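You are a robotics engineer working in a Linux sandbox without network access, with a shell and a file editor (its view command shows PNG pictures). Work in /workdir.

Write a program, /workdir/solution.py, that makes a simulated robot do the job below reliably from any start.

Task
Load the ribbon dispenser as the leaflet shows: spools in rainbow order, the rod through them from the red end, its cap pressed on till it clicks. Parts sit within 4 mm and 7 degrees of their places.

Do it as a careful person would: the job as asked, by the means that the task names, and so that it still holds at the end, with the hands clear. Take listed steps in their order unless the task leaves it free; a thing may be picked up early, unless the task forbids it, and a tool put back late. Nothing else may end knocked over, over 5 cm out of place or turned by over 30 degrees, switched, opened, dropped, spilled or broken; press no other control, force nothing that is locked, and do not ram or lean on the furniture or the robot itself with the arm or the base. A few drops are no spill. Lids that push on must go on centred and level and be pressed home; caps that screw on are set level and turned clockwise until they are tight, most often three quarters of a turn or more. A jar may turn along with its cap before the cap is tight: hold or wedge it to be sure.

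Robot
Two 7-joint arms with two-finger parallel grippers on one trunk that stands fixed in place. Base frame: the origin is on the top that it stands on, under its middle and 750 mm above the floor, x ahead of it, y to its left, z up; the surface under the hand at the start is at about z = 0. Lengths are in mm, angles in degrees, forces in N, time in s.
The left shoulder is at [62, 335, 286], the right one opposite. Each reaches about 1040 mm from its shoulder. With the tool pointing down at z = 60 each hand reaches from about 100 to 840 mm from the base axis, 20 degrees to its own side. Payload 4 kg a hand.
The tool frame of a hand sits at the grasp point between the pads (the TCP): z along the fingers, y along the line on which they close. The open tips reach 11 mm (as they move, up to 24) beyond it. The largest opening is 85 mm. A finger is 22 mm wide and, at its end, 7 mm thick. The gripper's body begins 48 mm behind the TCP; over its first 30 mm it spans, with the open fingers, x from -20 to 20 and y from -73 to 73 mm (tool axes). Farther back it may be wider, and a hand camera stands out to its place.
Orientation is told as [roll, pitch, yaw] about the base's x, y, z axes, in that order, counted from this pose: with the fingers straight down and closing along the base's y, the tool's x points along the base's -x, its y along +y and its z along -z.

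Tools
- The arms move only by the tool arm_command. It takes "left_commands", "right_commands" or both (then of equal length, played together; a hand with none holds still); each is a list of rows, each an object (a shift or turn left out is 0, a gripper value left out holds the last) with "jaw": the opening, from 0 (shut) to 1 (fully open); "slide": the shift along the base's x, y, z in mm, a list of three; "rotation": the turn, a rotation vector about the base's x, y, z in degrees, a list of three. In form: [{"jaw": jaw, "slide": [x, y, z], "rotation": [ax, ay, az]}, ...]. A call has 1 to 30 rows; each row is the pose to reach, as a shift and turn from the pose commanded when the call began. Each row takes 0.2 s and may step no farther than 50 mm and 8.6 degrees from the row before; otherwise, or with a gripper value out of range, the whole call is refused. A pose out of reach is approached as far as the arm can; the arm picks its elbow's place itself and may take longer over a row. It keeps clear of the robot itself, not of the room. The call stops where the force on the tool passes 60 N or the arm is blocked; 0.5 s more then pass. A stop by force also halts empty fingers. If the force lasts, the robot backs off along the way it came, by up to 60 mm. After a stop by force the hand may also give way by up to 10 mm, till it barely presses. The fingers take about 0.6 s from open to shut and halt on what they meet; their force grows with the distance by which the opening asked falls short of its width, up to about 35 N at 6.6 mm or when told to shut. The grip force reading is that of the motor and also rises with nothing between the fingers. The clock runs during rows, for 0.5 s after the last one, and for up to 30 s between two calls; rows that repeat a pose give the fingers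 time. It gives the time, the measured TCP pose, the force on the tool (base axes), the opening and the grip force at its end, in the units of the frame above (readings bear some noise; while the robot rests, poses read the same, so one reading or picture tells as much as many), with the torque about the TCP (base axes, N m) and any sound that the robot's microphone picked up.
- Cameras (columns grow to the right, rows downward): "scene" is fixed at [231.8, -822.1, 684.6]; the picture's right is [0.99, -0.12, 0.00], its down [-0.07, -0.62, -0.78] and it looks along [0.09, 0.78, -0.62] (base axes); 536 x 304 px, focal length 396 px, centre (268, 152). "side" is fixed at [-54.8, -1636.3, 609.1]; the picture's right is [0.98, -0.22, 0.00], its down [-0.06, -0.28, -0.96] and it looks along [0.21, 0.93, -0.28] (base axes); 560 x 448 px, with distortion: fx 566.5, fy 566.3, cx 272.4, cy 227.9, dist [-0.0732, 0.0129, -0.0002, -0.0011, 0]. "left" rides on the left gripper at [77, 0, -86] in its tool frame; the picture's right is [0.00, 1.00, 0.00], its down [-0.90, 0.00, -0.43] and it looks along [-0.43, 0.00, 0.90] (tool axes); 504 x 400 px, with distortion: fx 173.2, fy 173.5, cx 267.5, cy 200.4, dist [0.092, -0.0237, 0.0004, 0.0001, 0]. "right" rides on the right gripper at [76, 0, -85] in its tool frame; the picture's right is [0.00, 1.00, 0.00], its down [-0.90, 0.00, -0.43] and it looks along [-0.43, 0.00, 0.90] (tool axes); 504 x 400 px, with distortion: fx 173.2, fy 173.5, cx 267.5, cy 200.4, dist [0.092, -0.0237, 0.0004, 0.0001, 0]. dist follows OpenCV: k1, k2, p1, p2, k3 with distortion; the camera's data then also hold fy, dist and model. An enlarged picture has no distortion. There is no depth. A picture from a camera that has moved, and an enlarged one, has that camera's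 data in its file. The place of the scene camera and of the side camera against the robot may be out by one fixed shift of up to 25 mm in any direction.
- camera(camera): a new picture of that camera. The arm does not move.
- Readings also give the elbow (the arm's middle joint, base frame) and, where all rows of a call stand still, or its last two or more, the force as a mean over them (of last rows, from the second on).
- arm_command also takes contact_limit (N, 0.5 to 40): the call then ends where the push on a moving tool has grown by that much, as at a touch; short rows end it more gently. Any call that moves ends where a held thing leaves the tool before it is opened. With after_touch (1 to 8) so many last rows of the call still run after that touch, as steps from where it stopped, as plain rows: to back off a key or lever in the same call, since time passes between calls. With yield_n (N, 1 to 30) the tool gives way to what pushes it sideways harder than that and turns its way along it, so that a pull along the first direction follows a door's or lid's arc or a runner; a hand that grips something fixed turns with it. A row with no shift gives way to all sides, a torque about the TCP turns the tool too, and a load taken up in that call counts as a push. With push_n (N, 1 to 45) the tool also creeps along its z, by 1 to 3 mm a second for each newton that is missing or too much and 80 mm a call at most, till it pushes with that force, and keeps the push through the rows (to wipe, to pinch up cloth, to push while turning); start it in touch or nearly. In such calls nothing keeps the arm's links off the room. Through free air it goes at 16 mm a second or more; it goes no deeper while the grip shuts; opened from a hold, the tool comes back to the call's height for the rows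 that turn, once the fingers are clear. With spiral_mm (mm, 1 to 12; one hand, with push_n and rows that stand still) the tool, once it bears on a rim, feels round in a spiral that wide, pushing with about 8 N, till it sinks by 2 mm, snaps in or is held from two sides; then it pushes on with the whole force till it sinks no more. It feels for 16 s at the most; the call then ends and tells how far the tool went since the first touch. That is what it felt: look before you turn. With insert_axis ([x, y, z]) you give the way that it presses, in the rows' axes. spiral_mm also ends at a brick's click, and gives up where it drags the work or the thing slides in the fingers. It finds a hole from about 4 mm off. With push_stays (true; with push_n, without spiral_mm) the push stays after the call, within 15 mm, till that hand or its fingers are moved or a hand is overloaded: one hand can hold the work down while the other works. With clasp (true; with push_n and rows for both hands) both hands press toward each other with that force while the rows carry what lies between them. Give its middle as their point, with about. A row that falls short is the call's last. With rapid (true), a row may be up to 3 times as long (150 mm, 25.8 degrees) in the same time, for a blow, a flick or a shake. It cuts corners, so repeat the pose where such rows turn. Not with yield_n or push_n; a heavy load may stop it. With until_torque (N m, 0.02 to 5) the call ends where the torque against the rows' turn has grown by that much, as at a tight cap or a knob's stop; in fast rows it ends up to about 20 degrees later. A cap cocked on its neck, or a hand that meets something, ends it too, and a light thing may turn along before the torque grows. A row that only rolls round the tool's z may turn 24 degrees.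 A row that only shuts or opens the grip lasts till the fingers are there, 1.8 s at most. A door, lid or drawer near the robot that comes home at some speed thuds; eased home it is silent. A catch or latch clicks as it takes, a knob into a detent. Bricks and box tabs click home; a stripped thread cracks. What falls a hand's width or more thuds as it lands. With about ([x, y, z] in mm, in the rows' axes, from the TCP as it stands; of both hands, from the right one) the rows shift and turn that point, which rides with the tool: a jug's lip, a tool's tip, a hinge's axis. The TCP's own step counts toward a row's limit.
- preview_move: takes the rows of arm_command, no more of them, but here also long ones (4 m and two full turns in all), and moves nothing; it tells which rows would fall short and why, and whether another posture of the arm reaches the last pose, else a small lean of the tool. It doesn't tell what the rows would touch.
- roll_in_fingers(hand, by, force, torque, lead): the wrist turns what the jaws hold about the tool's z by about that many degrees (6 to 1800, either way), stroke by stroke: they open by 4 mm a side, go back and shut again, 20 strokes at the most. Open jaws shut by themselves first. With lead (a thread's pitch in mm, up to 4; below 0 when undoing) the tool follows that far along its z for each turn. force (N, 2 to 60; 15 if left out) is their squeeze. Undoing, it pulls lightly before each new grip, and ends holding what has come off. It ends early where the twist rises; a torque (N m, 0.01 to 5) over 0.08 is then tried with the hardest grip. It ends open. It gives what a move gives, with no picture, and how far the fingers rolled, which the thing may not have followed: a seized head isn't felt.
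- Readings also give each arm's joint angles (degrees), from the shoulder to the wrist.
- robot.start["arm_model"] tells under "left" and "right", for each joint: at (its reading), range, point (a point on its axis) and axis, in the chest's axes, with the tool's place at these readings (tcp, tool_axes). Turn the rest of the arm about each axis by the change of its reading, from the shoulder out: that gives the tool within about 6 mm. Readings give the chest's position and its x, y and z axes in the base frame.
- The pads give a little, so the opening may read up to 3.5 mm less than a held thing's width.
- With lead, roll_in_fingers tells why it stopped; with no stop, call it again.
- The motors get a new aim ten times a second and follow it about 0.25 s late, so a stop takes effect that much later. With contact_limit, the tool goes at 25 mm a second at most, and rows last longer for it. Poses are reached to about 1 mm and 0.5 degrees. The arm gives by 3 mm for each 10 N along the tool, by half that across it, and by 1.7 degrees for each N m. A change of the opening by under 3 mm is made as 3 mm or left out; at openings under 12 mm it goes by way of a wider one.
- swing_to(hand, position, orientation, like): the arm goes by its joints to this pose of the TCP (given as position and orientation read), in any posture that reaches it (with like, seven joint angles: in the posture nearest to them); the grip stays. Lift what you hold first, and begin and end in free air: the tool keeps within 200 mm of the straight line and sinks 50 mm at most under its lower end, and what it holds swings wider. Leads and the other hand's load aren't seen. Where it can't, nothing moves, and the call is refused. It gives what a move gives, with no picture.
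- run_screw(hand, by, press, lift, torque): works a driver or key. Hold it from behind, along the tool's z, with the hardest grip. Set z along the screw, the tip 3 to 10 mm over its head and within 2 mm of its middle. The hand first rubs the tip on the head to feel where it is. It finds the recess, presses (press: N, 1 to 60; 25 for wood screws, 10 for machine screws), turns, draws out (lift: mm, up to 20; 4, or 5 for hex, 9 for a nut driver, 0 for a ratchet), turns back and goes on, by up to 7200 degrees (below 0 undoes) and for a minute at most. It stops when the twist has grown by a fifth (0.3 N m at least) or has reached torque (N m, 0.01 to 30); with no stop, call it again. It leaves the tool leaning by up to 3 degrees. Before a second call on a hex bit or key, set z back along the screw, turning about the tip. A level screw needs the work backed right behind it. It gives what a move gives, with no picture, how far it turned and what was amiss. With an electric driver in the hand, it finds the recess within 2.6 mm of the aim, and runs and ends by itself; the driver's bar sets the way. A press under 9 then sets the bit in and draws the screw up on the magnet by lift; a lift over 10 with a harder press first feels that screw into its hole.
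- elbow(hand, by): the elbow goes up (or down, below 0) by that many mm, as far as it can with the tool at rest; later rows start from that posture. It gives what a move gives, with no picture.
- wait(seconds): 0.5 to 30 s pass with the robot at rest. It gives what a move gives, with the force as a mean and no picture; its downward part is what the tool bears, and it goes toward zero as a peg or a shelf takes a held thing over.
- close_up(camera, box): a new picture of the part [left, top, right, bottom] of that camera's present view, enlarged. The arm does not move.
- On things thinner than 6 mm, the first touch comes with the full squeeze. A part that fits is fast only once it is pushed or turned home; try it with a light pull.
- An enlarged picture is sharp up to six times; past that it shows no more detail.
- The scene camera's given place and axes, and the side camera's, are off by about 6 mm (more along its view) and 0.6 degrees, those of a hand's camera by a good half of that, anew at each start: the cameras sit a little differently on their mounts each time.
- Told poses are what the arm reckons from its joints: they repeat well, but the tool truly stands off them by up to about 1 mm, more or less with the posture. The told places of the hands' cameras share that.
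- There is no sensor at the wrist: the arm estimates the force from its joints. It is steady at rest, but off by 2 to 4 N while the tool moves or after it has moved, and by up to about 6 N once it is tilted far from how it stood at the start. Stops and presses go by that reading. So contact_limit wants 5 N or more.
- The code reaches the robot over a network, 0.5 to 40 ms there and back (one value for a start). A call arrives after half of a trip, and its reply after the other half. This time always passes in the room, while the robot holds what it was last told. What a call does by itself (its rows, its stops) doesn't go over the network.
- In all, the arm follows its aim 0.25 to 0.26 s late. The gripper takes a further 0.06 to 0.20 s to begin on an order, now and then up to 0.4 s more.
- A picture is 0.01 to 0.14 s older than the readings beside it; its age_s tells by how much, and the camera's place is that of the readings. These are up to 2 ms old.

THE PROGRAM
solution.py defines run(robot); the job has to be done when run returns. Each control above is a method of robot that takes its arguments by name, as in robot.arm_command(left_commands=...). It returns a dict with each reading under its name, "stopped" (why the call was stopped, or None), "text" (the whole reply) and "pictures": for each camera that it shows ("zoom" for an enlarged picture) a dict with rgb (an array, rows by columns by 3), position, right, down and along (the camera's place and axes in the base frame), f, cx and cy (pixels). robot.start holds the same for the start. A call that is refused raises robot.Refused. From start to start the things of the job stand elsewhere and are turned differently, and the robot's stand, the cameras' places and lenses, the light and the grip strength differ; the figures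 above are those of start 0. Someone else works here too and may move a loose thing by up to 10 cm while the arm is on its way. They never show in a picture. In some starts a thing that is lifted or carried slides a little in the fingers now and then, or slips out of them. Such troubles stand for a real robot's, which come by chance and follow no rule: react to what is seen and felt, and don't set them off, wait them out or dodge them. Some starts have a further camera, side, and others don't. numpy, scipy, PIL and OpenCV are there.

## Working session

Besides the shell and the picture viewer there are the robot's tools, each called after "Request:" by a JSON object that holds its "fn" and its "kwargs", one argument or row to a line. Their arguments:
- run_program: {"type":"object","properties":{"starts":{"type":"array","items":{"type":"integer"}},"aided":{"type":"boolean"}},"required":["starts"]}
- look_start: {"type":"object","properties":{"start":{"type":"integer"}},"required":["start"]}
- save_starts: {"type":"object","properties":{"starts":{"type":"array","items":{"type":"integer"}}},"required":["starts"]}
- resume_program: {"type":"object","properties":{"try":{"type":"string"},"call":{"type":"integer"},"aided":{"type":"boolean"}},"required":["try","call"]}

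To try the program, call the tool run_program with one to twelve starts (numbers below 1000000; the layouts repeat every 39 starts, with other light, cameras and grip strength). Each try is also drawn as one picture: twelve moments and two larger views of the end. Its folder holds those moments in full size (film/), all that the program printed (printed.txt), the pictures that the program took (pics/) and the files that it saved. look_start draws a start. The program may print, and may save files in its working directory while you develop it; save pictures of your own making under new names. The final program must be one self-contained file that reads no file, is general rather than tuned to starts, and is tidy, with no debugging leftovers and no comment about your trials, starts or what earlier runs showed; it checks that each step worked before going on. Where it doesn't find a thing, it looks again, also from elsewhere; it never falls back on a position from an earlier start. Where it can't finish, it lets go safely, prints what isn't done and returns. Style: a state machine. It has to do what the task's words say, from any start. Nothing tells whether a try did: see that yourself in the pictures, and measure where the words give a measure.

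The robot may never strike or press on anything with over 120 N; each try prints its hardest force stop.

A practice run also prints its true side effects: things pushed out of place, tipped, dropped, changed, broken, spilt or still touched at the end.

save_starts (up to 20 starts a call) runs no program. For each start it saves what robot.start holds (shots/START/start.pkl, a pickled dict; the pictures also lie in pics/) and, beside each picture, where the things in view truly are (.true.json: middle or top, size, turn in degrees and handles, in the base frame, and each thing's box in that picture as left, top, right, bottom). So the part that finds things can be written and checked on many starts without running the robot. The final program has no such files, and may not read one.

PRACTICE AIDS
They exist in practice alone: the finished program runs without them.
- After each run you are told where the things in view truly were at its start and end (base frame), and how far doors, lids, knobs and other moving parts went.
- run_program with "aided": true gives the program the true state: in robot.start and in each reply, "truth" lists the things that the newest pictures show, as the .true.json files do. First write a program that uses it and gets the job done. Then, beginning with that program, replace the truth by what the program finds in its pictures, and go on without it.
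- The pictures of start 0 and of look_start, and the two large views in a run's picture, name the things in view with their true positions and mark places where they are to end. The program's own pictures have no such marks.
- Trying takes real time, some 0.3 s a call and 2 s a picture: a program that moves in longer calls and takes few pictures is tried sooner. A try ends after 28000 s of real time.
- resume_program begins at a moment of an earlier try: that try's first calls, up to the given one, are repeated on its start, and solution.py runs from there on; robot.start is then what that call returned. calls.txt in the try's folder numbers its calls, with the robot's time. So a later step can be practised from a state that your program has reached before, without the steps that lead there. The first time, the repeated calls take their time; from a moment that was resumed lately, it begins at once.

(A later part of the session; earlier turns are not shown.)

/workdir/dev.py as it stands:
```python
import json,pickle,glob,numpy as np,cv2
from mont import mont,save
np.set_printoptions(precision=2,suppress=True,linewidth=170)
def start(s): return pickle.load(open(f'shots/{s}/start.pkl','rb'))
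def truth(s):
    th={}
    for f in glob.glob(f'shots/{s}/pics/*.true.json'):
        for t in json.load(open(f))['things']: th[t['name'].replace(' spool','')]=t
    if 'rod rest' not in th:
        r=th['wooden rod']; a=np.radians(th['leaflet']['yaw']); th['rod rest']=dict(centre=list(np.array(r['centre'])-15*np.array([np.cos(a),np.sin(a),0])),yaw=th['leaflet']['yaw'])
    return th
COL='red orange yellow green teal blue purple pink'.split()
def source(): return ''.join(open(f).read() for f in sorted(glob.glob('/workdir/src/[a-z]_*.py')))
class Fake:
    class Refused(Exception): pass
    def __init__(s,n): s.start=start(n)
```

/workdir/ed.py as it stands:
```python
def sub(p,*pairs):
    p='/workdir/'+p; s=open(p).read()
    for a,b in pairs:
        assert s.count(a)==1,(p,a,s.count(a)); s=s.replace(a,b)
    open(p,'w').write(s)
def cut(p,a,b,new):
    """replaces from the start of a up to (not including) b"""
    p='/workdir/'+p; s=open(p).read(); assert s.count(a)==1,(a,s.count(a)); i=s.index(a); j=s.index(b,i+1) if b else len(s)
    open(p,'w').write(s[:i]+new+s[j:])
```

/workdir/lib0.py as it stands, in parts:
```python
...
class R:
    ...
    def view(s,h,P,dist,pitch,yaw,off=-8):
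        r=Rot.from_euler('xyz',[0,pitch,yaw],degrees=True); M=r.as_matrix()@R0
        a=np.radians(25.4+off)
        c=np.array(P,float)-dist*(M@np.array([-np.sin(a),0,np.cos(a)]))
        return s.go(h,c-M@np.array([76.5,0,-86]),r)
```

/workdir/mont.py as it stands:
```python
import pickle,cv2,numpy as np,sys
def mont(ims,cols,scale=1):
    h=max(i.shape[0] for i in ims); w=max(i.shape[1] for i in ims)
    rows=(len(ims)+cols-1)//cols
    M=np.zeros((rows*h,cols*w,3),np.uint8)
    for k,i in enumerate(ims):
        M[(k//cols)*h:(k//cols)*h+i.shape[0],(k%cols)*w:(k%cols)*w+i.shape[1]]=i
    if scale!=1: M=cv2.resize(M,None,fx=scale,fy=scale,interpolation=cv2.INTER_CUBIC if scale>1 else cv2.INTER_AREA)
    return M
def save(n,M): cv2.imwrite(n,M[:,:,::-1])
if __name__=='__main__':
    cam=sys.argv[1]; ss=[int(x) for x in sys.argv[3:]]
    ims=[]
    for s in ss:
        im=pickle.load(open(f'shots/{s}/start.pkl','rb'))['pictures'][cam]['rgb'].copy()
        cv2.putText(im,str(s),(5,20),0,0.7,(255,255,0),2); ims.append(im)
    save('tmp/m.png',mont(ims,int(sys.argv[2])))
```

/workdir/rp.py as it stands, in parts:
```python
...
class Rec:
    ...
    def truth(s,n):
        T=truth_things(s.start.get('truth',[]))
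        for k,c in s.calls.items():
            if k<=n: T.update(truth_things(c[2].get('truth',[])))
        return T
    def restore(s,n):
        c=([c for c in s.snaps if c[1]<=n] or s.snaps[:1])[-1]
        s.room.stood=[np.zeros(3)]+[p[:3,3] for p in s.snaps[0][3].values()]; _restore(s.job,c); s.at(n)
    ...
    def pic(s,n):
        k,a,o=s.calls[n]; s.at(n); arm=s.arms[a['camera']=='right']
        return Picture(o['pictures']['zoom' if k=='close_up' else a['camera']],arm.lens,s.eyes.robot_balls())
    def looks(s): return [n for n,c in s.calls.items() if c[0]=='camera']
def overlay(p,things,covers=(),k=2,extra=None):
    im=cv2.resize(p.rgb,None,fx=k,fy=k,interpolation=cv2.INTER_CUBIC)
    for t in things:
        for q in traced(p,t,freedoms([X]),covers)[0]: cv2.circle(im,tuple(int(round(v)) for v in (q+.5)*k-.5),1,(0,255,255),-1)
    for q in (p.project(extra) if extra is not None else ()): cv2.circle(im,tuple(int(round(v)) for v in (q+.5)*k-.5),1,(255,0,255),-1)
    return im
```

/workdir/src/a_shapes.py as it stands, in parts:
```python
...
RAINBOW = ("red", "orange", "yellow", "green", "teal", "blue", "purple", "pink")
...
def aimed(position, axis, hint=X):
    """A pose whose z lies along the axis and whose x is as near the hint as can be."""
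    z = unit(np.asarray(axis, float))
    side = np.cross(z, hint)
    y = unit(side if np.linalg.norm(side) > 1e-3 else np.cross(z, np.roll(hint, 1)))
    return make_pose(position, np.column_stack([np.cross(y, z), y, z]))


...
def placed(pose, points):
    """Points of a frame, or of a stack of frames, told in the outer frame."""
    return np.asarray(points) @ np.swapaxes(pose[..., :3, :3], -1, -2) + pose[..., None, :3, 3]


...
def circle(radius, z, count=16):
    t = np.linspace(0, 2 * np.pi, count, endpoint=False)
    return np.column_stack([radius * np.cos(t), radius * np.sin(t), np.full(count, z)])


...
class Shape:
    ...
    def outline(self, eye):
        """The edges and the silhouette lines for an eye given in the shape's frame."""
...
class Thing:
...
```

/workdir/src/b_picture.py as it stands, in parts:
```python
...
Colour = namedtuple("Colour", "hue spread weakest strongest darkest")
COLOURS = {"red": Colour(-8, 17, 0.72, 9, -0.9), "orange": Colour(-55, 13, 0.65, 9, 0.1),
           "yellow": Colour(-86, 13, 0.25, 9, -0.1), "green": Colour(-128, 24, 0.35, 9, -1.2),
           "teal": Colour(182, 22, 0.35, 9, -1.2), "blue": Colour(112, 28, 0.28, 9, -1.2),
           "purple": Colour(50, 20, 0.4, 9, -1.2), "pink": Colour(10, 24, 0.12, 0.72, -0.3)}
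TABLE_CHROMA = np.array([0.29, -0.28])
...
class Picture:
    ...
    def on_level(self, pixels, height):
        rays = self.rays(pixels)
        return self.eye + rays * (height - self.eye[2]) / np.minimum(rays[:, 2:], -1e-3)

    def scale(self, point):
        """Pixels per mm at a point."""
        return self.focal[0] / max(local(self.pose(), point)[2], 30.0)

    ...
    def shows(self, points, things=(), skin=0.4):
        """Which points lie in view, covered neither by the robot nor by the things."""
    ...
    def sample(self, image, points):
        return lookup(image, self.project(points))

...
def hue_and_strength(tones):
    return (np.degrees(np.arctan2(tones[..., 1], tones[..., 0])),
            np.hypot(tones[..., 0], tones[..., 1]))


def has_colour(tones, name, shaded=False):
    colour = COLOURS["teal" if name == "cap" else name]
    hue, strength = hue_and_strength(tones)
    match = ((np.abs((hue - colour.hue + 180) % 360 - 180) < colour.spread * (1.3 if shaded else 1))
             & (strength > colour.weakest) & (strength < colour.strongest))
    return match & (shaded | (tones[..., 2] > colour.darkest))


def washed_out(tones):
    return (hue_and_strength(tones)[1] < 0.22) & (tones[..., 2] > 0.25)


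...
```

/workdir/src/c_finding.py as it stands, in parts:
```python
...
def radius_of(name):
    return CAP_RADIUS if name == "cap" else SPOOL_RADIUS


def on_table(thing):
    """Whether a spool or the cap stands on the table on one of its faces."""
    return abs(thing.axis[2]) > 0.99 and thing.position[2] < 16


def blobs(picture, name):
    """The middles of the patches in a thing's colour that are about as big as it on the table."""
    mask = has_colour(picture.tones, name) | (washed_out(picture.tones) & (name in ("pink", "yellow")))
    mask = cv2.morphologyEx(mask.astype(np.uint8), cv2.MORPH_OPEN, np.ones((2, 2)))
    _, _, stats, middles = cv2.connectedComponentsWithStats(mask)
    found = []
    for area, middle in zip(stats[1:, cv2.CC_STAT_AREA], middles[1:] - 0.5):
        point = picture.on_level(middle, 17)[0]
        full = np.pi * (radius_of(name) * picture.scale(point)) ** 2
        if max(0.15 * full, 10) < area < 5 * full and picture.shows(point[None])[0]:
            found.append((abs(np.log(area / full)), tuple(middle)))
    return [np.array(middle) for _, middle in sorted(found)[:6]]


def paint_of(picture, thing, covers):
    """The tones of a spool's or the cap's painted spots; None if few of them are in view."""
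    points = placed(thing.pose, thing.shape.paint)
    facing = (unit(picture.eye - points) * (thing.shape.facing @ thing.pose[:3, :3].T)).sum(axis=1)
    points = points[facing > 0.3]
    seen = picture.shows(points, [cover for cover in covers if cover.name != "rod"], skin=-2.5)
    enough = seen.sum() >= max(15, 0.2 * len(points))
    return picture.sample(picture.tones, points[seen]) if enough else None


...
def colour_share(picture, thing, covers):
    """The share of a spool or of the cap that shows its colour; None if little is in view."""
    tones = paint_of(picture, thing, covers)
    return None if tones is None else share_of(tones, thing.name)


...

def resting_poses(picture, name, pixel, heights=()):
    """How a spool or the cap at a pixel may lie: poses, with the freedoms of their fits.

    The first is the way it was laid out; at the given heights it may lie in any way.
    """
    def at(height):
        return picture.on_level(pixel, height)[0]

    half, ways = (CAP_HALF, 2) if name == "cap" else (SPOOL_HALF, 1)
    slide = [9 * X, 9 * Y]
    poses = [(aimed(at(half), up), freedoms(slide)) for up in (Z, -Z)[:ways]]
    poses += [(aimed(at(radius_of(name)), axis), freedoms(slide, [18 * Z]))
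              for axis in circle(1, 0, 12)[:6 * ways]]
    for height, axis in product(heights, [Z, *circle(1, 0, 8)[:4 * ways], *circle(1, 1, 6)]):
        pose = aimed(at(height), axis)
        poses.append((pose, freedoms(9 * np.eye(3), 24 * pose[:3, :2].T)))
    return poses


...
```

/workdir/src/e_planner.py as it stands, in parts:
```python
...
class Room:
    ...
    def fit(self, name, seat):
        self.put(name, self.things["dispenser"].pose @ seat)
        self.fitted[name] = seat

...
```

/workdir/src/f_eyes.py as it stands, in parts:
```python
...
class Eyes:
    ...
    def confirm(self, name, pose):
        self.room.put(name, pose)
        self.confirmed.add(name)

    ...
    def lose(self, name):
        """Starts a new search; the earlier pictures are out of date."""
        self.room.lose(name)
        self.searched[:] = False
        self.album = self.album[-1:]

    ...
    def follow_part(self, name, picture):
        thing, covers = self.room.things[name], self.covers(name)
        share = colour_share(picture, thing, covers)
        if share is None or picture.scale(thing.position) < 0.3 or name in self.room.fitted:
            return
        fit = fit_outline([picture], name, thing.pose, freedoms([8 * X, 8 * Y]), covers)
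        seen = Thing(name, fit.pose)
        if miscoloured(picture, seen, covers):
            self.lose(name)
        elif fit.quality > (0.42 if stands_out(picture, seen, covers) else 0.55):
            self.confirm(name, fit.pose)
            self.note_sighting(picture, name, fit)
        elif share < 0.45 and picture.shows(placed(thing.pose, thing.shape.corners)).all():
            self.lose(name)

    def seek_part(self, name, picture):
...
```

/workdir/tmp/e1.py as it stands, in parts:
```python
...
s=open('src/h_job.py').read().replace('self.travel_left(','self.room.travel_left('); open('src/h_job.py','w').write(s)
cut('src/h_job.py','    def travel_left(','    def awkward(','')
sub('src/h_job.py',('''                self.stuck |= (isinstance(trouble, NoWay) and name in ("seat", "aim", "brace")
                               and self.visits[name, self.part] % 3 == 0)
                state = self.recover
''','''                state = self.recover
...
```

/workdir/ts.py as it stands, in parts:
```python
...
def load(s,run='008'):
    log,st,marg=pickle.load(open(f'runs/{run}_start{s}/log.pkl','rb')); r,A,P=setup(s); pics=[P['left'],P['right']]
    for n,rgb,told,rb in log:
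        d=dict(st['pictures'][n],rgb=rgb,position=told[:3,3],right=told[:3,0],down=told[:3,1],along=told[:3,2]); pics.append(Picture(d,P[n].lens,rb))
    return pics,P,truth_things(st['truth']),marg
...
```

View /workdir/tmp/m.png

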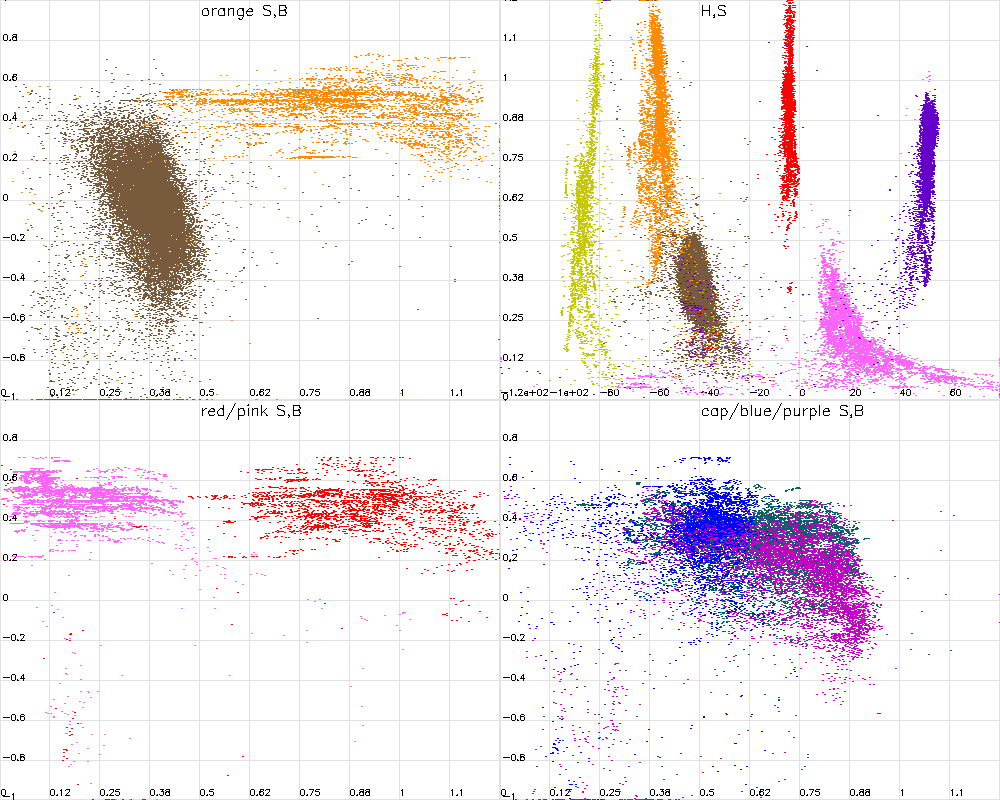

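```bash
cd /workdir && cat > tmp/col4.py <<'E'
from dev import *
exec(source())
D=pickle.load(open('tmp/col0.pkl','rb'))+pickle.load(open('tmp/col1.pkl','rb'))
np.set_printoptions(precision=2,suppress=True,linewidth=200)
for name in (*RAINBOW,'cap'):
    t=np.vstack([d['tones'] for d in D if d['name']==name and d['scale']>.55]); h,s=hue_and_strength(t); h0=COLOURS['teal' if name=='cap' else name].hue
    h=(h-h0+180)%360-180+h0
    for lab,m in (('dark',t[:,2]<0),('bright',t[:,2]>=0.3)):
        if m.sum()>20: print(name,lab,m.sum(),'hue',np.percentile(h[m],[2,10,50,90,98]).round(),'str',np.percentile(s[m],[2,10,50,90,98]))
E
./py tmp/col4.py; grep -n "has_colour\|share_of\|colour_share\|stands_out\|washed_out" src/*.py | cut -c1-150; cat ed.py
```

```text
red dark 1541 hue [-17. -14. -11.  -7.  -4.] str [0.72 1.08 1.37 1.5  1.57]
red bright 8764 hue [-7. -6. -4. -2. -1.] str [0.54 0.65 0.86 1.12 1.19]
orange dark 1473 hue [-65. -64. -60. -54. -48.] str [0.92 1.14 1.5  1.72 1.82]
orange bright 13785 hue [-65. -62. -57. -54. -51.] str [0.45 0.6  0.87 1.13 1.37]
yellow dark 1646 hue [-81. -81. -79. -77. -73.] str [1.   1.33 1.61 1.82 1.9 ]
yellow bright 9922 hue [-94. -91. -86. -81. -76.] str [0.11 0.27 0.62 1.   1.44]
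green dark 12616 hue [-133. -131. -126. -119. -112.] str [0.67 0.83 1.   1.13 1.19]
green bright 2716 hue [-132. -131. -129. -126. -123.] str [0.57 0.68 0.81 0.92 0.98]
teal dark 7420 hue [180. 181. 182. 185. 190.] str [0.53 0.89 1.23 1.51 1.63]
teal bright 6999 hue [180. 181. 182. 183. 185.] str [0.55 0.69 0.96 1.17 1.26]
blue dark 7095 hue [ 69.  90. 104. 114. 117.] str [0.28 0.44 0.57 0.68 0.75]
blue bright 10737 hue [104. 110. 114. 118. 121.] str [0.37 0.44 0.53 0.6  0.64]
purple dark 12020 hue [42. 46. 50. 53. 54.] str [0.62 0.77 0.89 1.01 1.05]
purple bright 3446 hue [48. 50. 51. 52. 53.] str [0.36 0.4  0.69 0.81 0.85]
pink dark 2772 hue [-1.  2.  4.  8. 11.] str [0.48 0.53 0.59 0.63 0.65]
pink bright 19803 hue [-55.  10.  19.  37.  61.] str [0.04 0.07 0.19 0.37 0.49]
cap dark 8754 hue [181. 184. 189. 203. 230.] str [0.21 0.36 0.67 0.81 0.88]
cap bright 7136 hue [180. 182. 184. 187. 190.] str [0.31 0.4  0.59 0.79 0.85]
src/b_picture.py:148:def has_colour(tones, name, shaded=False):
src/b_picture.py:156:def washed_out(tones):
src/c_finding.py:44:        wood = is_wood(tones) & ~has_colour(tones, "orange")
src/c_finding.py:71:    mask = has_colour(picture.tones, name) | (washed_out(picture.tones) & (name in ("pink", "yellow")))
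src/c_finding.py:93:def share_of(tones, name):
src/c_finding.py:95:    match = has_colour(tones, name, shaded=True)
src/c_finding.py:96:    return (match.sum() + 4) / ((match | ~washed_out(tones)).sum() + 8)
src/c_finding.py:99:def colour_share(picture, thing, covers):
src/c_finding.py:102:    return None if tones is None else share_of(tones, thing.name)
src/c_finding.py:112:        has_colour(tones, name).mean() > 0.25 for name in RAINBOW if name not in (thing.name, "pink"))
src/c_finding.py:115:def stands_out(picture, thing, covers):
src/c_finding.py:119:    around = has_colour(picture.sample(picture.tones, ring), thing.name).mean()
src/c_finding.py:120:    return (colour_share(picture, thing, covers) or 0) > 0.6 and around < 0.2
src/f_eyes.py:177:        share = colour_share(picture, thing, covers)
src/f_eyes.py:184:        elif fit.quality > (0.42 if stands_out(picture, seen, covers) else 0.55):
src/f_eyes.py:223:            if (fit.count > 30 and not taken and stands_out(picture, seen, covers)
src/f_eyes.py:306:        return len(points) >= 12 and has_colour(picture.sample(picture.tones, points), name).mean() > 0.5
src/f_eyes.py:311:        share = colour_share(picture, Thing(name, home), covers)
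def sub(p,*pairs):
    p='/workdir/'+p; s=open(p).read()
    for a,b in pairs:
        assert s.count(a)==1,(p,a,s.count(a)); s=s.replace(a,b)
    open(p,'w').write(s)
def cut(p,a,b,new):
    """replaces from the start of a up to (not including) b"""
    p='/workdir/'+p; s=open(p).read(); assert s.count(a)==1,(a,s.count(a)); i=s.index(a); j=s.index(b,i+1) if b else len(s)
    open(p,'w').write(s[:i]+new+s[j:])
```

```bash
cd /workdir && cp -r src tmp/src_018 && cat > tmp/e1.py <<'E'
from ed import *
sub('src/b_picture.py',
('''COLOURS = {"red": Colour(-8, 17, 0.72, 9, -0.9), "orange": Colour(-55, 13, 0.65, 9, 0.1),''',
 '''COLOURS = {"red": Colour(-9, 11, 0.72, 9, -0.9), "orange": Colour(-58, 11, 0.65, 9, 0.1),'''),
('Colour(10, 24, 0.12, 0.72, -0.3)','Colour(18, 19, 0.12, 0.72, -0.3)'))
cut('src/b_picture.py','def has_colour','def washed_out','''def has_colour(tones, name, shaded=False, glare=False):
    """Which tones have a colour; shade shifts its hue a little, and glare pales it."""
    colour = COLOURS["teal" if name == "cap" else name]
    hue, strength = hue_and_strength(tones)
    weakest = colour.weakest * np.where(glare & (tones[..., 2] > 0.3), 0.55, 1)
    match = ((np.abs((hue - colour.hue + 180) % 360 - 180) < colour.spread * (1.3 if shaded else 1))
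             & (strength > weakest) & (strength < colour.strongest))
    return match & (shaded | (tones[..., 2] > colour.darkest))


''')
cut('src/c_finding.py','def blobs','def paint_of','''def blobs(picture, name):
    """The middles of the patches in a thing's colour that are about as big as it on the table."""
    white, found = washed_out(picture.tones) & (name in ("pink", "yellow")), []
    for glare in (False, True):
        mask = has_colour(picture.tones, name, glare=glare) | (white & glare)
        mask = cv2.morphologyEx(mask.astype(np.uint8), cv2.MORPH_OPEN, np.ones((2, 2)))
        _, _, stats, middles = cv2.connectedComponentsWithStats(mask)
        for area, middle in zip(stats[1:, cv2.CC_STAT_AREA], middles[1:] - 0.5):
            point = picture.on_level(middle, 17)[0]
            full = np.pi * (radius_of(name) * picture.scale(point)) ** 2
            if (max(0.15 * full, 10) < area < 5 * full and picture.shows(point[None])[0]
                    and all(np.linalg.norm(middle - other) > 2 for _, other in found)):
                found.append((abs(np.log(area / full)), middle))
    return [middle for _, middle in sorted(found, key=lambda patch: patch[0])[:8]]


''')
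cut('src/c_finding.py','def share_of','def resting_poses','''def colour_share(picture, thing, covers, glare=False):
    """The share of a spool or of the cap that shows its colour; None if little is in view.

    It tends to a half where glare washes the colour out altogether.
    """
    tones = paint_of(picture, thing, covers)
    if tones is None:
        return None
    match = has_colour(tones, thing.name, shaded=True, glare=glare)
    return (match.sum() + 4) / ((match | ~washed_out(tones)).sum() + 8)


def miscoloured(picture, thing, covers):
    """Whether a spool on the table shows another's colour; pink may be a pale red."""
    tones = paint_of(picture, thing, covers)
    return thing.name != "cap" and tones is not None and on_table(thing) and any(
        has_colour(tones, name, glare=True).mean() > 0.25
        for name in RAINBOW if name not in (thing.name, "pink"))


def stands_out(picture, name, fit, covers):
    """Whether a spool or the cap shows its colour, and a ring round it does not.

    A pale colour counts only within a clear outline.
    """
    thing = Thing(name, fit.pose)
    ring = placed(aimed(thing.position, picture.eye - thing.position),
                  circle(radius_of(name) + 12, 0, 24))
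    around = has_colour(picture.sample(picture.tones, ring), name).mean()
    return (colour_share(picture, thing, covers, fit.quality > 0.68) or 0) > 0.6 and around < 0.2


''')
sub('src/f_eyes.py',
('''        share = colour_share(picture, thing, covers)
        if share is None or picture.scale(thing.position) < 0.3''','''        share = colour_share(picture, thing, covers, glare=True)
        if share is None or picture.scale(thing.position) < 0.3'''),
('''        seen = Thing(name, fit.pose)
        if miscoloured(picture, seen, covers):
            self.lose(name)
        elif fit.quality > (0.42 if stands_out(picture, seen, covers) else 0.55):''','''        if miscoloured(picture, Thing(name, fit.pose), covers):
            self.lose(name)
        elif fit.quality > (0.42 if stands_out(picture, name, fit, covers) else 0.55):'''),
('''            seen = Thing(name, fit.pose)
            if (fit.count > 30 and not taken and stands_out(picture, seen, covers)
                    and not miscoloured(picture, seen, covers)):''','''            if (fit.count > 30 and not taken and stands_out(picture, name, fit, covers)
                    and not miscoloured(picture, Thing(name, fit.pose), covers)):'''),
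('''            self.confirm(name, fit.pose)
        else:
            self.lose(name)

    def note_sighting''','''            self.confirm(name, fit.pose)

    def note_sighting'''))
E
./py tmp/e1.py; cat > tmp/col5.py <<'E'
from dev import *
exec(source())
D=pickle.load(open('tmp/col0.pkl','rb'))+pickle.load(open('tmp/col1.pkl','rb'))
def sh(t,n,g):
    m=has_colour(t,n,True,g); return (m.sum()+4)/((m|~washed_out(t)).sum()+8)
def mis(t,n): return [k for k in RAINBOW if k not in(n,'pink') and has_colour(t,k,glare=True).mean()>.25]
for name in (*RAINBOW,'cap'):
    S=[d for d in D if d['name']==name]
    a=np.array([sh(d['tones'],name,False) for d in S]); b=np.array([sh(d['tones'],name,True) for d in S])
    m=[(d['run'],d['n'],mis(d['tones'],name)) for d in S if name!='cap' and mis(d['tones'],name)]
    conf=Counter(k for d in S for k in RAINBOW if k!=name and not(name=='cap' and k=='teal') and sh(d['tones'],k,True)>.6 and not mis(d['tones'],k))
    print(name,len(S),'strict<.6',(a<.6).sum(),'glare<.6',(b<.6).sum(),'<.45',(b<.45).sum(),'miscol',len(m),m[:3],'taken for',dict(conf),'ring',sum(has_colour(d['ring'],name).mean()>=.2 for d in S))
E
./py tmp/col5.py
```

```text
red 272 strict<.6 32 glare<.6 2 <.45 2 miscol 0 [] taken for {} ring 0
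orange 374 strict<.6 57 glare<.6 5 <.45 3 miscol 0 [] taken for {} ring 5
yellow 284 strict<.6 3 glare<.6 0 <.45 0 miscol 0 [] taken for {} ring 2
green 460 strict<.6 0 glare<.6 0 <.45 0 miscol 0 [] taken for {} ring 6
teal 487 strict<.6 0 glare<.6 0 <.45 0 miscol 0 [] taken for {} ring 7
blue 452 strict<.6 8 glare<.6 2 <.45 1 miscol 0 [] taken for {} ring 2
purple 567 strict<.6 3 glare<.6 0 <.45 0 miscol 0 [] taken for {} ring 4
pink 461 strict<.6 16 glare<.6 11 <.45 3 miscol 0 [] taken for {'purple': 1} ring 10
cap 706 strict<.6 37 glare<.6 14 <.45 3 miscol 0 [] taken for {} ring 3
```

```bash
cd /workdir && grep -n "" runs/018_start33/log.txt | sed -n '28,110p' | cut -c1-170
```

```text
28:  74.0 #37   hold [('red', 0.84, 115), ('red', 0.84, 115)] [ 1.9  0.  -2.4] 0.5
29:  74.0 #37 STATE find_label red
30:  82.9 #39   reach left -0.7 [523.9 314.1 135.4] [-0.9 -6.5 -7.5] dq 1
31:  82.9 #40   LOSE dispenser [('dispenser', 0.77, 323), ('dispenser', 0.44, 287), ('dispenser', 0.41, 247)]
32:  82.9 #40   look gre:0.7 tea:0.7 | lost [] votes 1.0 
33:  82.9 #40 STATE find_label red
34:  89.5 #42   reach right -0.3 [438.7 242.6 147. ] [ 5.5 -2.3 -8. ] dq 1
35:  89.5 #43   look dis:0.7 gre:1.0 ora:1.4 pur:2.9 tea:0.6 | lost [] votes 2.0 
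36:  89.5 #43 STATE seat red
37:  99.2 #45   reach left 7.4 [598.5 200.6 114.4] [ 4.9  1.4 -8.6] dq 1
38:  99.2 #46   look dis:0.8 gre:0.7 ora:0.8 pur:0.7 tea:0.7 | lost [] votes 2.0 
39:  99.2 #46   refer ('dispenser', 0.8, 207) [ 0.3  0.2 -0.6]
40:  99.2 #46   hold [('red', 0.86, 115), ('red', 0.86, 115)] [-1.9 -0.6  1. ] 0.1
41: 106.8 #52   look dis:0.7 gre:0.8 ora:1.6 pur:0.8 tea:0.9 | lost [] votes 2.0 
42: 106.8 #52   refer ('dispenser', 0.87, 190) [ 0.2  0.2 -0.6]
43: 106.8 #52   home? red True ('red', 0.86, 95) [-0.4 -0.1  0.2]
44: 106.8 #52 STATE fetch orange
45: 113.1 #54   reach left 9.3 [723.6 376.8  86.1] [ 8.4 -2.2 -5. ] dq 1
46: 114.2 #56   look ora:1.1 pur:1.4 rod:214.7 tea:1.3 | lost [] votes 2.0 
47: 118.9 #59   grip 50.0
48: 120.3 #60 STATE seat orange
49: 122.3 #61    ! swing_to stopped (left hand): the held thing left the tool; the commanded pose  [] [array([ 1.3, -0.1, -2.1]), array([0.1, 0.5, 1.8])]
50: 122.3 #61 SETBACK stopped (left hand): the held thing left the tool; the commanded pose is now the measured one
51: 122.3 #61 STATE recover orange
52: 122.3 #61   LOSE orange [('purple', 0.93, 103), ('leaflet', 0.26, 311), ('leaflet', 0.17, 150)]
53: 122.3 #61 STATE search orange
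54: 126.3 #62   reach left 0.8 [633.1 277.1 206.1] [ 4.7  2.4 -8.5] dq 0
55: 126.3 #63   LOSE rod [('dispenser', 0.1, 86), ('rod', 0.11, 117), ('knob', 0.09, 46)]
56: 126.3 #63   home? orange False ('orange', 0.53, 53) [-1.5 -0.3  1. ]
57: 126.3 #63   look dis:0.7 gre:0.6 ora:0.8 pur:0.5 | lost ['rod'] votes 2.0 
58: 126.3 #63 STATE search orange
59: 132.5 #64   reach left 0.3 [726.2 176.9 216. ] [ 2.3 -3.3 -9.1] dq 2
60: 132.5 #65   look gre:0.6 ora:0.3 pur:0.5 tea:0.1 | lost ['rod'] votes 2.0 
61: 132.5 #65 STATE search orange
62: 136.7 #66   reach left 1.0 [592.1 228.3 206.5] [ 1.6 -5.  -8.5] dq 1
63: 136.7 #67   look dis:0.5 gre:0.7 pin:0.2 pur:0.2 tea:0.5 | lost ['rod'] votes 3.0 
64: 136.7 #67 STATE search orange
65: 142.7 #68   reach left 1.1 [734.4 502.4 206.4] [ 4.7 -2.4 -8.5] dq 1
66: 142.7 #69   look gre:0.8 ora:0.7 | lost ['rod'] votes 3.0 
67: 142.7 #69 STATE search orange
68: 148.3 #70   reach right 1.3 [485.3 190.4 216.3] [ 4.4 -0.  -9. ] dq 1
69: 148.3 #71   look dis:0.4 gre:1.2 ora:0.8 pur:1.6 rod:1.0 tea:0.8 | lost [] votes 3.0 leaf
70: 148.3 #71 STATE fetch orange
71: 168.5 #75   reach left 6.1 [719.8 339.7  86.6] [ 7.5 -4.3 -5. ] dq 0
72: 170.1 #77   look ora:1.1 pur:0.6 tea:0.7 | lost [] votes 3.0 leaf
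73: 170.1 #78   LOSE orange [('orange', 0.19, 73), ('orange', 0.14, 73), ('orange', 0.22, 73)]
74: 170.1 #78 STATE search orange
75: 182.5 #81   reach right 0.5 [602.8 275.5 181.3] [ 6.3  2.3 -7.4] dq 1
76: 182.5 #82   look dis:1.2 gre:2.5 ora:1.7 pur:1.0 tea:2.6 | lost [] votes 4.0 leaf
77: 182.5 #82 STATE fetch orange
78: 195.1 #85   reach left 5.8 [721.5 343.   87.3] [ 6.1 -6.1 -5. ] dq 1
79: 196.0 #87   look dis:0.6 ora:1.1 pur:0.9 tea:0.8 | lost [] votes 4.0 leaf
80: 196.0 #88   LOSE orange [('orange', 0.19, 73), ('orange', 0.22, 72), ('orange', 0.21, 73)]
81: 196.0 #88 STATE search orange
82: 208.7 #91   reach right 0.4 [603.2 275.8 181.2] [ 6.2  2.3 -7.5] dq 1
83: 208.7 #92   look dis:0.5 gre:1.4 ora:1.0 pur:0.4 tea:1.2 | lost [] votes 4.9 leaf
84: 208.7 #92 STATE fetch orange
85: 221.3 #95   reach left 5.8 [722.6 341.7  86.8] [ 6.1 -6.1 -5. ] dq 1
86: 222.2 #97   look dis:0.9 ora:0.9 pur:0.9 tea:0.7 | lost [] votes 4.9 leaf
87: 222.2 #98   LOSE orange [('orange', 0.2, 73), ('orange', 0.21, 73), ('orange', 0.21, 72)]
88: 222.2 #98 STATE search orange
89: 234.8 #101   reach right 0.4 [602.4 275.8 180.2] [ 6.2  2.3 -7.5] dq 1
90: 234.8 #102   look dis:0.9 gre:1.1 ora:1.0 pur:0.5 tea:0.9 | lost [] votes 5.7 leaf
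91: 234.8 #102 STATE fetch orange
92: 247.3 #105   reach left 5.8 [723.  342.2  86.4] [ 6.1 -6.1 -5. ] dq 1
93: 248.3 #107   look dis:0.8 ora:1.0 pur:0.7 tea:0.6 | lost [] votes 5.7 leaf
94: 248.3 #108   LOSE orange [('orange', 0.17, 73), ('orange', 0.19, 73), ('orange', 0.2, 72)]
95: 248.3 #108 STATE search orange
96: 260.9 #111   reach right 0.4 [603.2 275.7 181.8] [ 6.3  2.3 -7.4] dq 1
97: 260.9 #112   look dis:0.5 gre:1.3 ora:0.8 pur:0.4 tea:1.0 | lost [] votes 6.6 leaf
98: 260.9 #112 STATE fetch orange
99: 273.4 #115   reach left 5.8 [721.9 341.9  86.4] [ 6.1 -6.1 -5. ] dq 1
100: 274.4 #117   look dis:0.6 ora:1.0 pur:0.7 tea:0.6 | lost [] votes 6.6 leaf
101: 274.4 #118   LOSE orange [('orange', 0.15, 73), ('orange', 0.2, 72), ('orange', 0.22, 72)]
102: 274.4 #118 STATE search orange
103: 286.9 #121   reach right 0.4 [602.9 274.9 180.8] [ 6.3  2.3 -7.4] dq 1
104: 286.9 #122   look dis:1.0 gre:1.1 ora:0.9 pur:0.9 tea:0.6 | lost [] votes 7.4 leaf
105: 286.9 #122 STATE fetch orange
106: 299.4 #125   reach left 5.8 [722.5 341.8  86.9] [ 6.2 -6.1 -5. ] dq 1
107: 300.4 #127   look dis:0.3 ora:0.9 pur:0.6 tea:0.6 | lost [] votes 7.4 leaf
108: 300.4 #128   LOSE orange [('orange', 0.18, 73), ('orange', 0.19, 72), ('orange', 0.2, 73)]
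109: 300.4 #128 STATE search orange
110: 313.0 #131   reach right 0.4 [602.8 275.7 181.9] [ 6.3  2.3 -7.5] dq 1
```

```bash
cd /workdir && head -27 runs/018_start33/log.txt | cut -c1-170; grep -h -o "rod:[0-9]*\.[0-9]" runs/01[5-8]*/log.txt | cut -d: -f2 | awk '$1>12' | sort -n | uniq -c | tail; grep -l -E "rod:[0-9]{3}" runs/01[4-8]*/log.txt; cat > tmp/h2.py <<'E'
from rp import *
from mont import *
r=Rec('018_start33'); ims=[]
r.restore(56); rod=r.room.things['rod']; print(rod.pose, r.truth(56)['rod'].pose)
for n in [n for n in r.looks() if n<=56]:
    r.restore(n); p=r.pic(n)
    if p.shows(placed(rod.pose,[0*Z,200*Z])).all():
        im=overlay(p,[rod],(),1); cv2.putText(im,str(n),(5,20),0,0.7,(255,255,0),2); ims.append(im)
save('tmp/m.png',mont(ims[:6],3))
E
./py tmp/h2.py
```

```text
   0.0 #0 STATE survey red
   0.0 #0   look gre:8.3 pur:13.2 rod:203.3 tea:11.6 | lost [] votes 0.0 
   0.0 #0   look blu:2.8 cap:1.6 gre:1.9 tea:2.2 yel:3.6 | lost [] votes 0.0 
   5.3 #1   reach left 0.9 [513.7 240.6 255.9] [-2.4 -0.1 -9.7] dq 3
   5.3 #2   look blu:3.7 cap:6.1 gre:5.0 ora:5.1 pin:6.3 pur:9.2 red:7.1 rod:209.8 tea:9.0 yel:2.8 | lost [] votes 1.7 
  12.5 #4   reach left 1.3 [336.7  93.1 233.4] [-4.2  1.7 -8.9] dq 0
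  12.5 #5   look blu:1.3 cap:1.7 dis:1.3 pin:1.2 red:1.3 yel:2.0 | lost [] votes 1.7 
  16.7 #6   reach left 1.3 [475.3 109.  233.7] [-1.8 -4.1 -8.9] dq 2
  16.7 #7   look cap:1.0 dis:1.0 pin:0.9 red:1.0 yel:2.4 | lost [] votes 1.7 
  30.0 #11   reach right 1.4 [312.8 -94.6 180.1] [ 5.3 -5.3 -6.7] dq 1
  30.0 #12   look dis:3.8 tea:2.6 | lost [] votes 2.1 
  33.8 #13   reach right 2.8 [159.4 -16.3 229.4] [ 2.3 -4.6 -8.6] dq 0
  33.8 #14   look cap:1.2 pin:0.4 pur:2.9 red:1.5 tea:2.6 yel:1.5 | lost [] votes 2.1 
  37.1 #15   reach right 2.3 [304.5  39.1 233.3] [ 4.2 -1.7 -8.9] dq 1
  37.1 #16   look cap:0.7 dis:0.6 gre:2.4 pin:0.8 tea:1.8 | lost [] votes 2.1 
  37.1 #16 STATE fetch red
  53.3 #22   reach left 9.9 [115.  123.7  87. ] [-8.4 -2.3 -5. ] dq 0
  54.6 #24   look red:1.2 yel:0.9 | lost [] votes 2.1 
  59.8 #27   grip 49.2
  61.1 #28 STATE seat red
  65.7 #31 REFUSED swing_to it found no way there; nothing moved
  65.7 #31 REFUSED swing_to it found no way there; nothing moved
  71.9 #34   reach left 7.0 [586.8 124.3 116.1] [ 4.8  1.2 -8.7] dq 1
  71.9 #35   LOSE dispenser [('dispenser', 0.05, 190), ('dispenser', 0.02, 159), ('dispenser', 0.04, 130)]
  71.9 #35   look gre:0.8 ora:0.7 tea:1.0 | lost [] votes 0.3 
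  74.0 #37   look dis:25.7 gre:1.3 ora:1.4 pur:0.5 tea:1.3 | lost [] votes 0.3 
  74.0 #37   refer ('dispenser', 0.36, 207) [-2.5 -0.4 -0.7]
      1 35.6
      1 48.3
      1 203.3
      1 209.8
      1 214.7
      1 254.3
      1 254.5
      1 255.0
      1 255.2
      1 256.0
runs/014_start3/log.txt
runs/015_start18/log.txt
runs/017_start11/log.txt
runs/017_start21/log.txt
runs/017_start9/log.txt
runs/018_start24/log.txt
runs/018_start33/log.txt
[[  0.   -0.2  -1.  777. ]
 [  0.    1.   -0.2 193.3]
 [  1.    0.    0.   28. ]
 [  0.    0.    0.    1. ]] [[  0.   -0.2  -1.  654.7]
 [  0.    1.   -0.2  22.8]
 [  1.    0.    0.   28. ]
 [  0.    0.    0.    1. ]]
```

View /workdir/tmp/m.png

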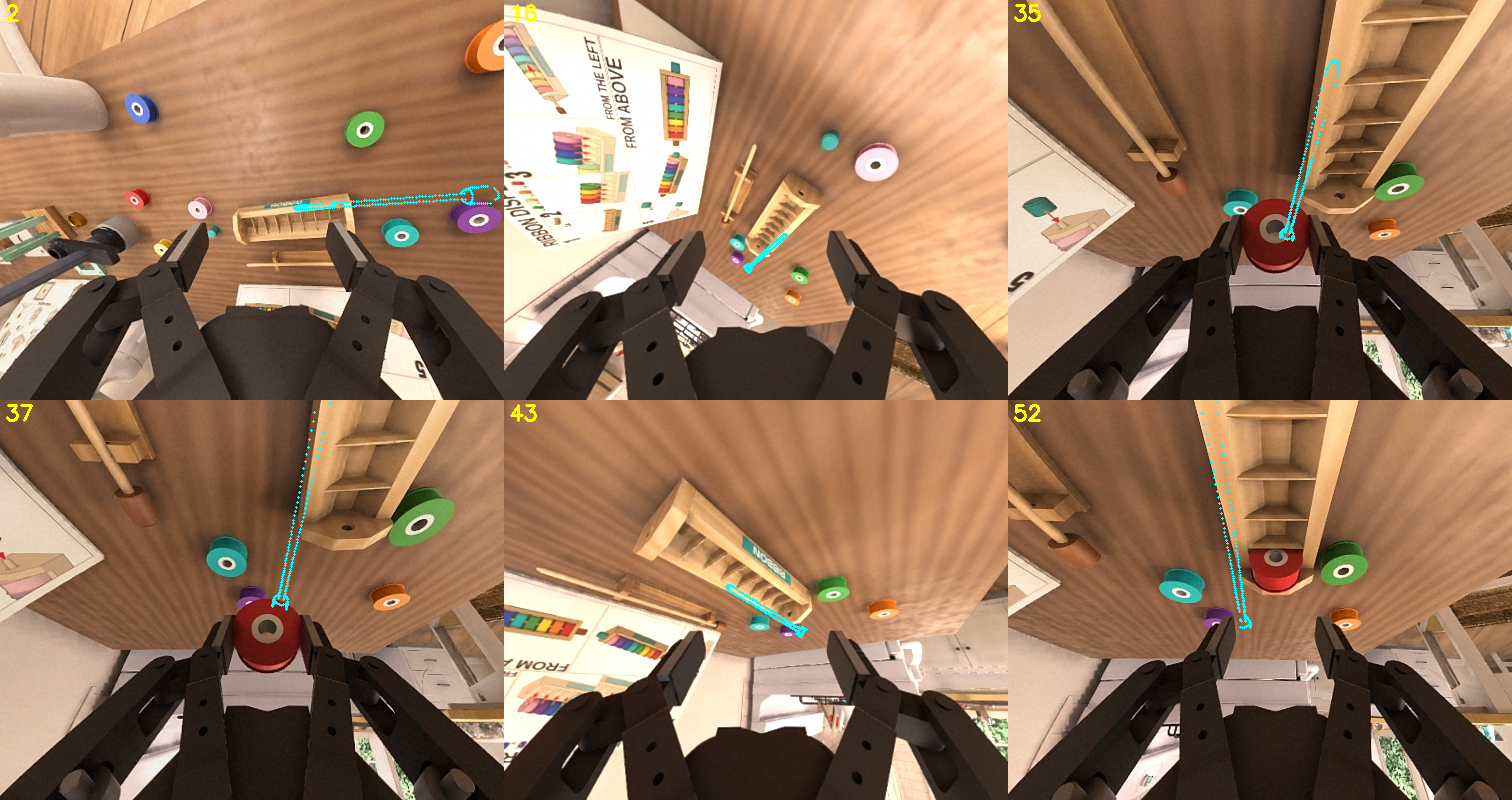

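```bash
cd /workdir && grep -h -o "refer ('dispenser', [0-9.]*" runs/01[5-8]*/log.txt | awk '{print $3}' | sort -n | awk '{a[NR]=$1} END{print NR; for(i=1;i<=25;i++) printf "%s ",a[i]; print ""; print a[int(NR*.05)],a[int(NR*.25)],a[int(NR*.5)]}'; grep -E "refer \('dispenser', 0\.[0-4]" runs/01[5-8]*/log.txt | cut -c1-130; grep -E -B1 "rod:25[0-9]" runs/018_start24/log.txt runs/017_start21/log.txt | cut -c1-160 | head; grep -E "dis:([1-9][0-9]|[6-9]\.)" runs/01[5-8]*/log.txt | cut -c1-120 | awk '$2>20' | head -30
```

```text
729
0.36 0.54 0.66 0.67 0.68 0.68 0.69 0.7 0.7 0.7 0.71 0.71 0.71 0.71 0.71 0.72 0.72 0.72 0.72 0.73 0.73 0.73 0.73 0.73 0.74 
0.75 0.8 0.83
runs/018_start33/log.txt:  74.0 #37   refer ('dispenser', 0.36, 207) [-2.5 -0.4 -0.7]
runs/018_start24/log.txt- 405.6 #235   reach left 2.8 [627.1 137.2 118.2] [  0.   0. -10.] dq 1
runs/018_start24/log.txt: 406.5 #237   look dis:1.1 rod:255.0 | lost [] votes 4.9 leaf
--
runs/017_start21/log.txt- 417.9 #232   reach right 3.3 [381.3  41.3 120.3] [ 3.1  4.  -8.7] dq 2
runs/017_start21/log.txt: 418.8 #234   look dis:2.8 rod:254.5 | lost [] votes 7.1 leaf
runs/015_start2/log.txt: 242.4 #126   look dis:6.8 | lost [] votes 2.6 leaf
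runs/015_start4/log.txt: 394.9 #211   look dis:13.2 | lost [] votes 2.2 leaf
runs/017_start34/log.txt: 233.5 #135   look cap:1.1 dis:7.4 pin:2.6 | lost [] votes 3.8 leaf
runs/017_start34/log.txt: 248.1 #148   look cap:1.1 dis:6.4 pin:2.1 | lost [] votes 3.8 leaf
runs/017_start38/log.txt: 375.0 #189   look dis:6.3 rod:0.6 | lost [] votes 3.7 leaf
runs/017_start9/log.txt: 206.0 #108   look dis:8.9 | lost [] votes 2.8 leaf
runs/017_start9/log.txt: 256.2 #140   look dis:11.7 | lost [] votes 0.0 leaf
runs/017_start9/log.txt: 335.8 #188   look dis:6.1 pin:1.1 rod:2.3 | lost [] votes 0.4 leaf
runs/018_start33/log.txt:  74.0 #37   look dis:25.7 gre:1.3 ora:1.4 pur:0.5 tea:1.3 | lost [] votes 0.3 
```

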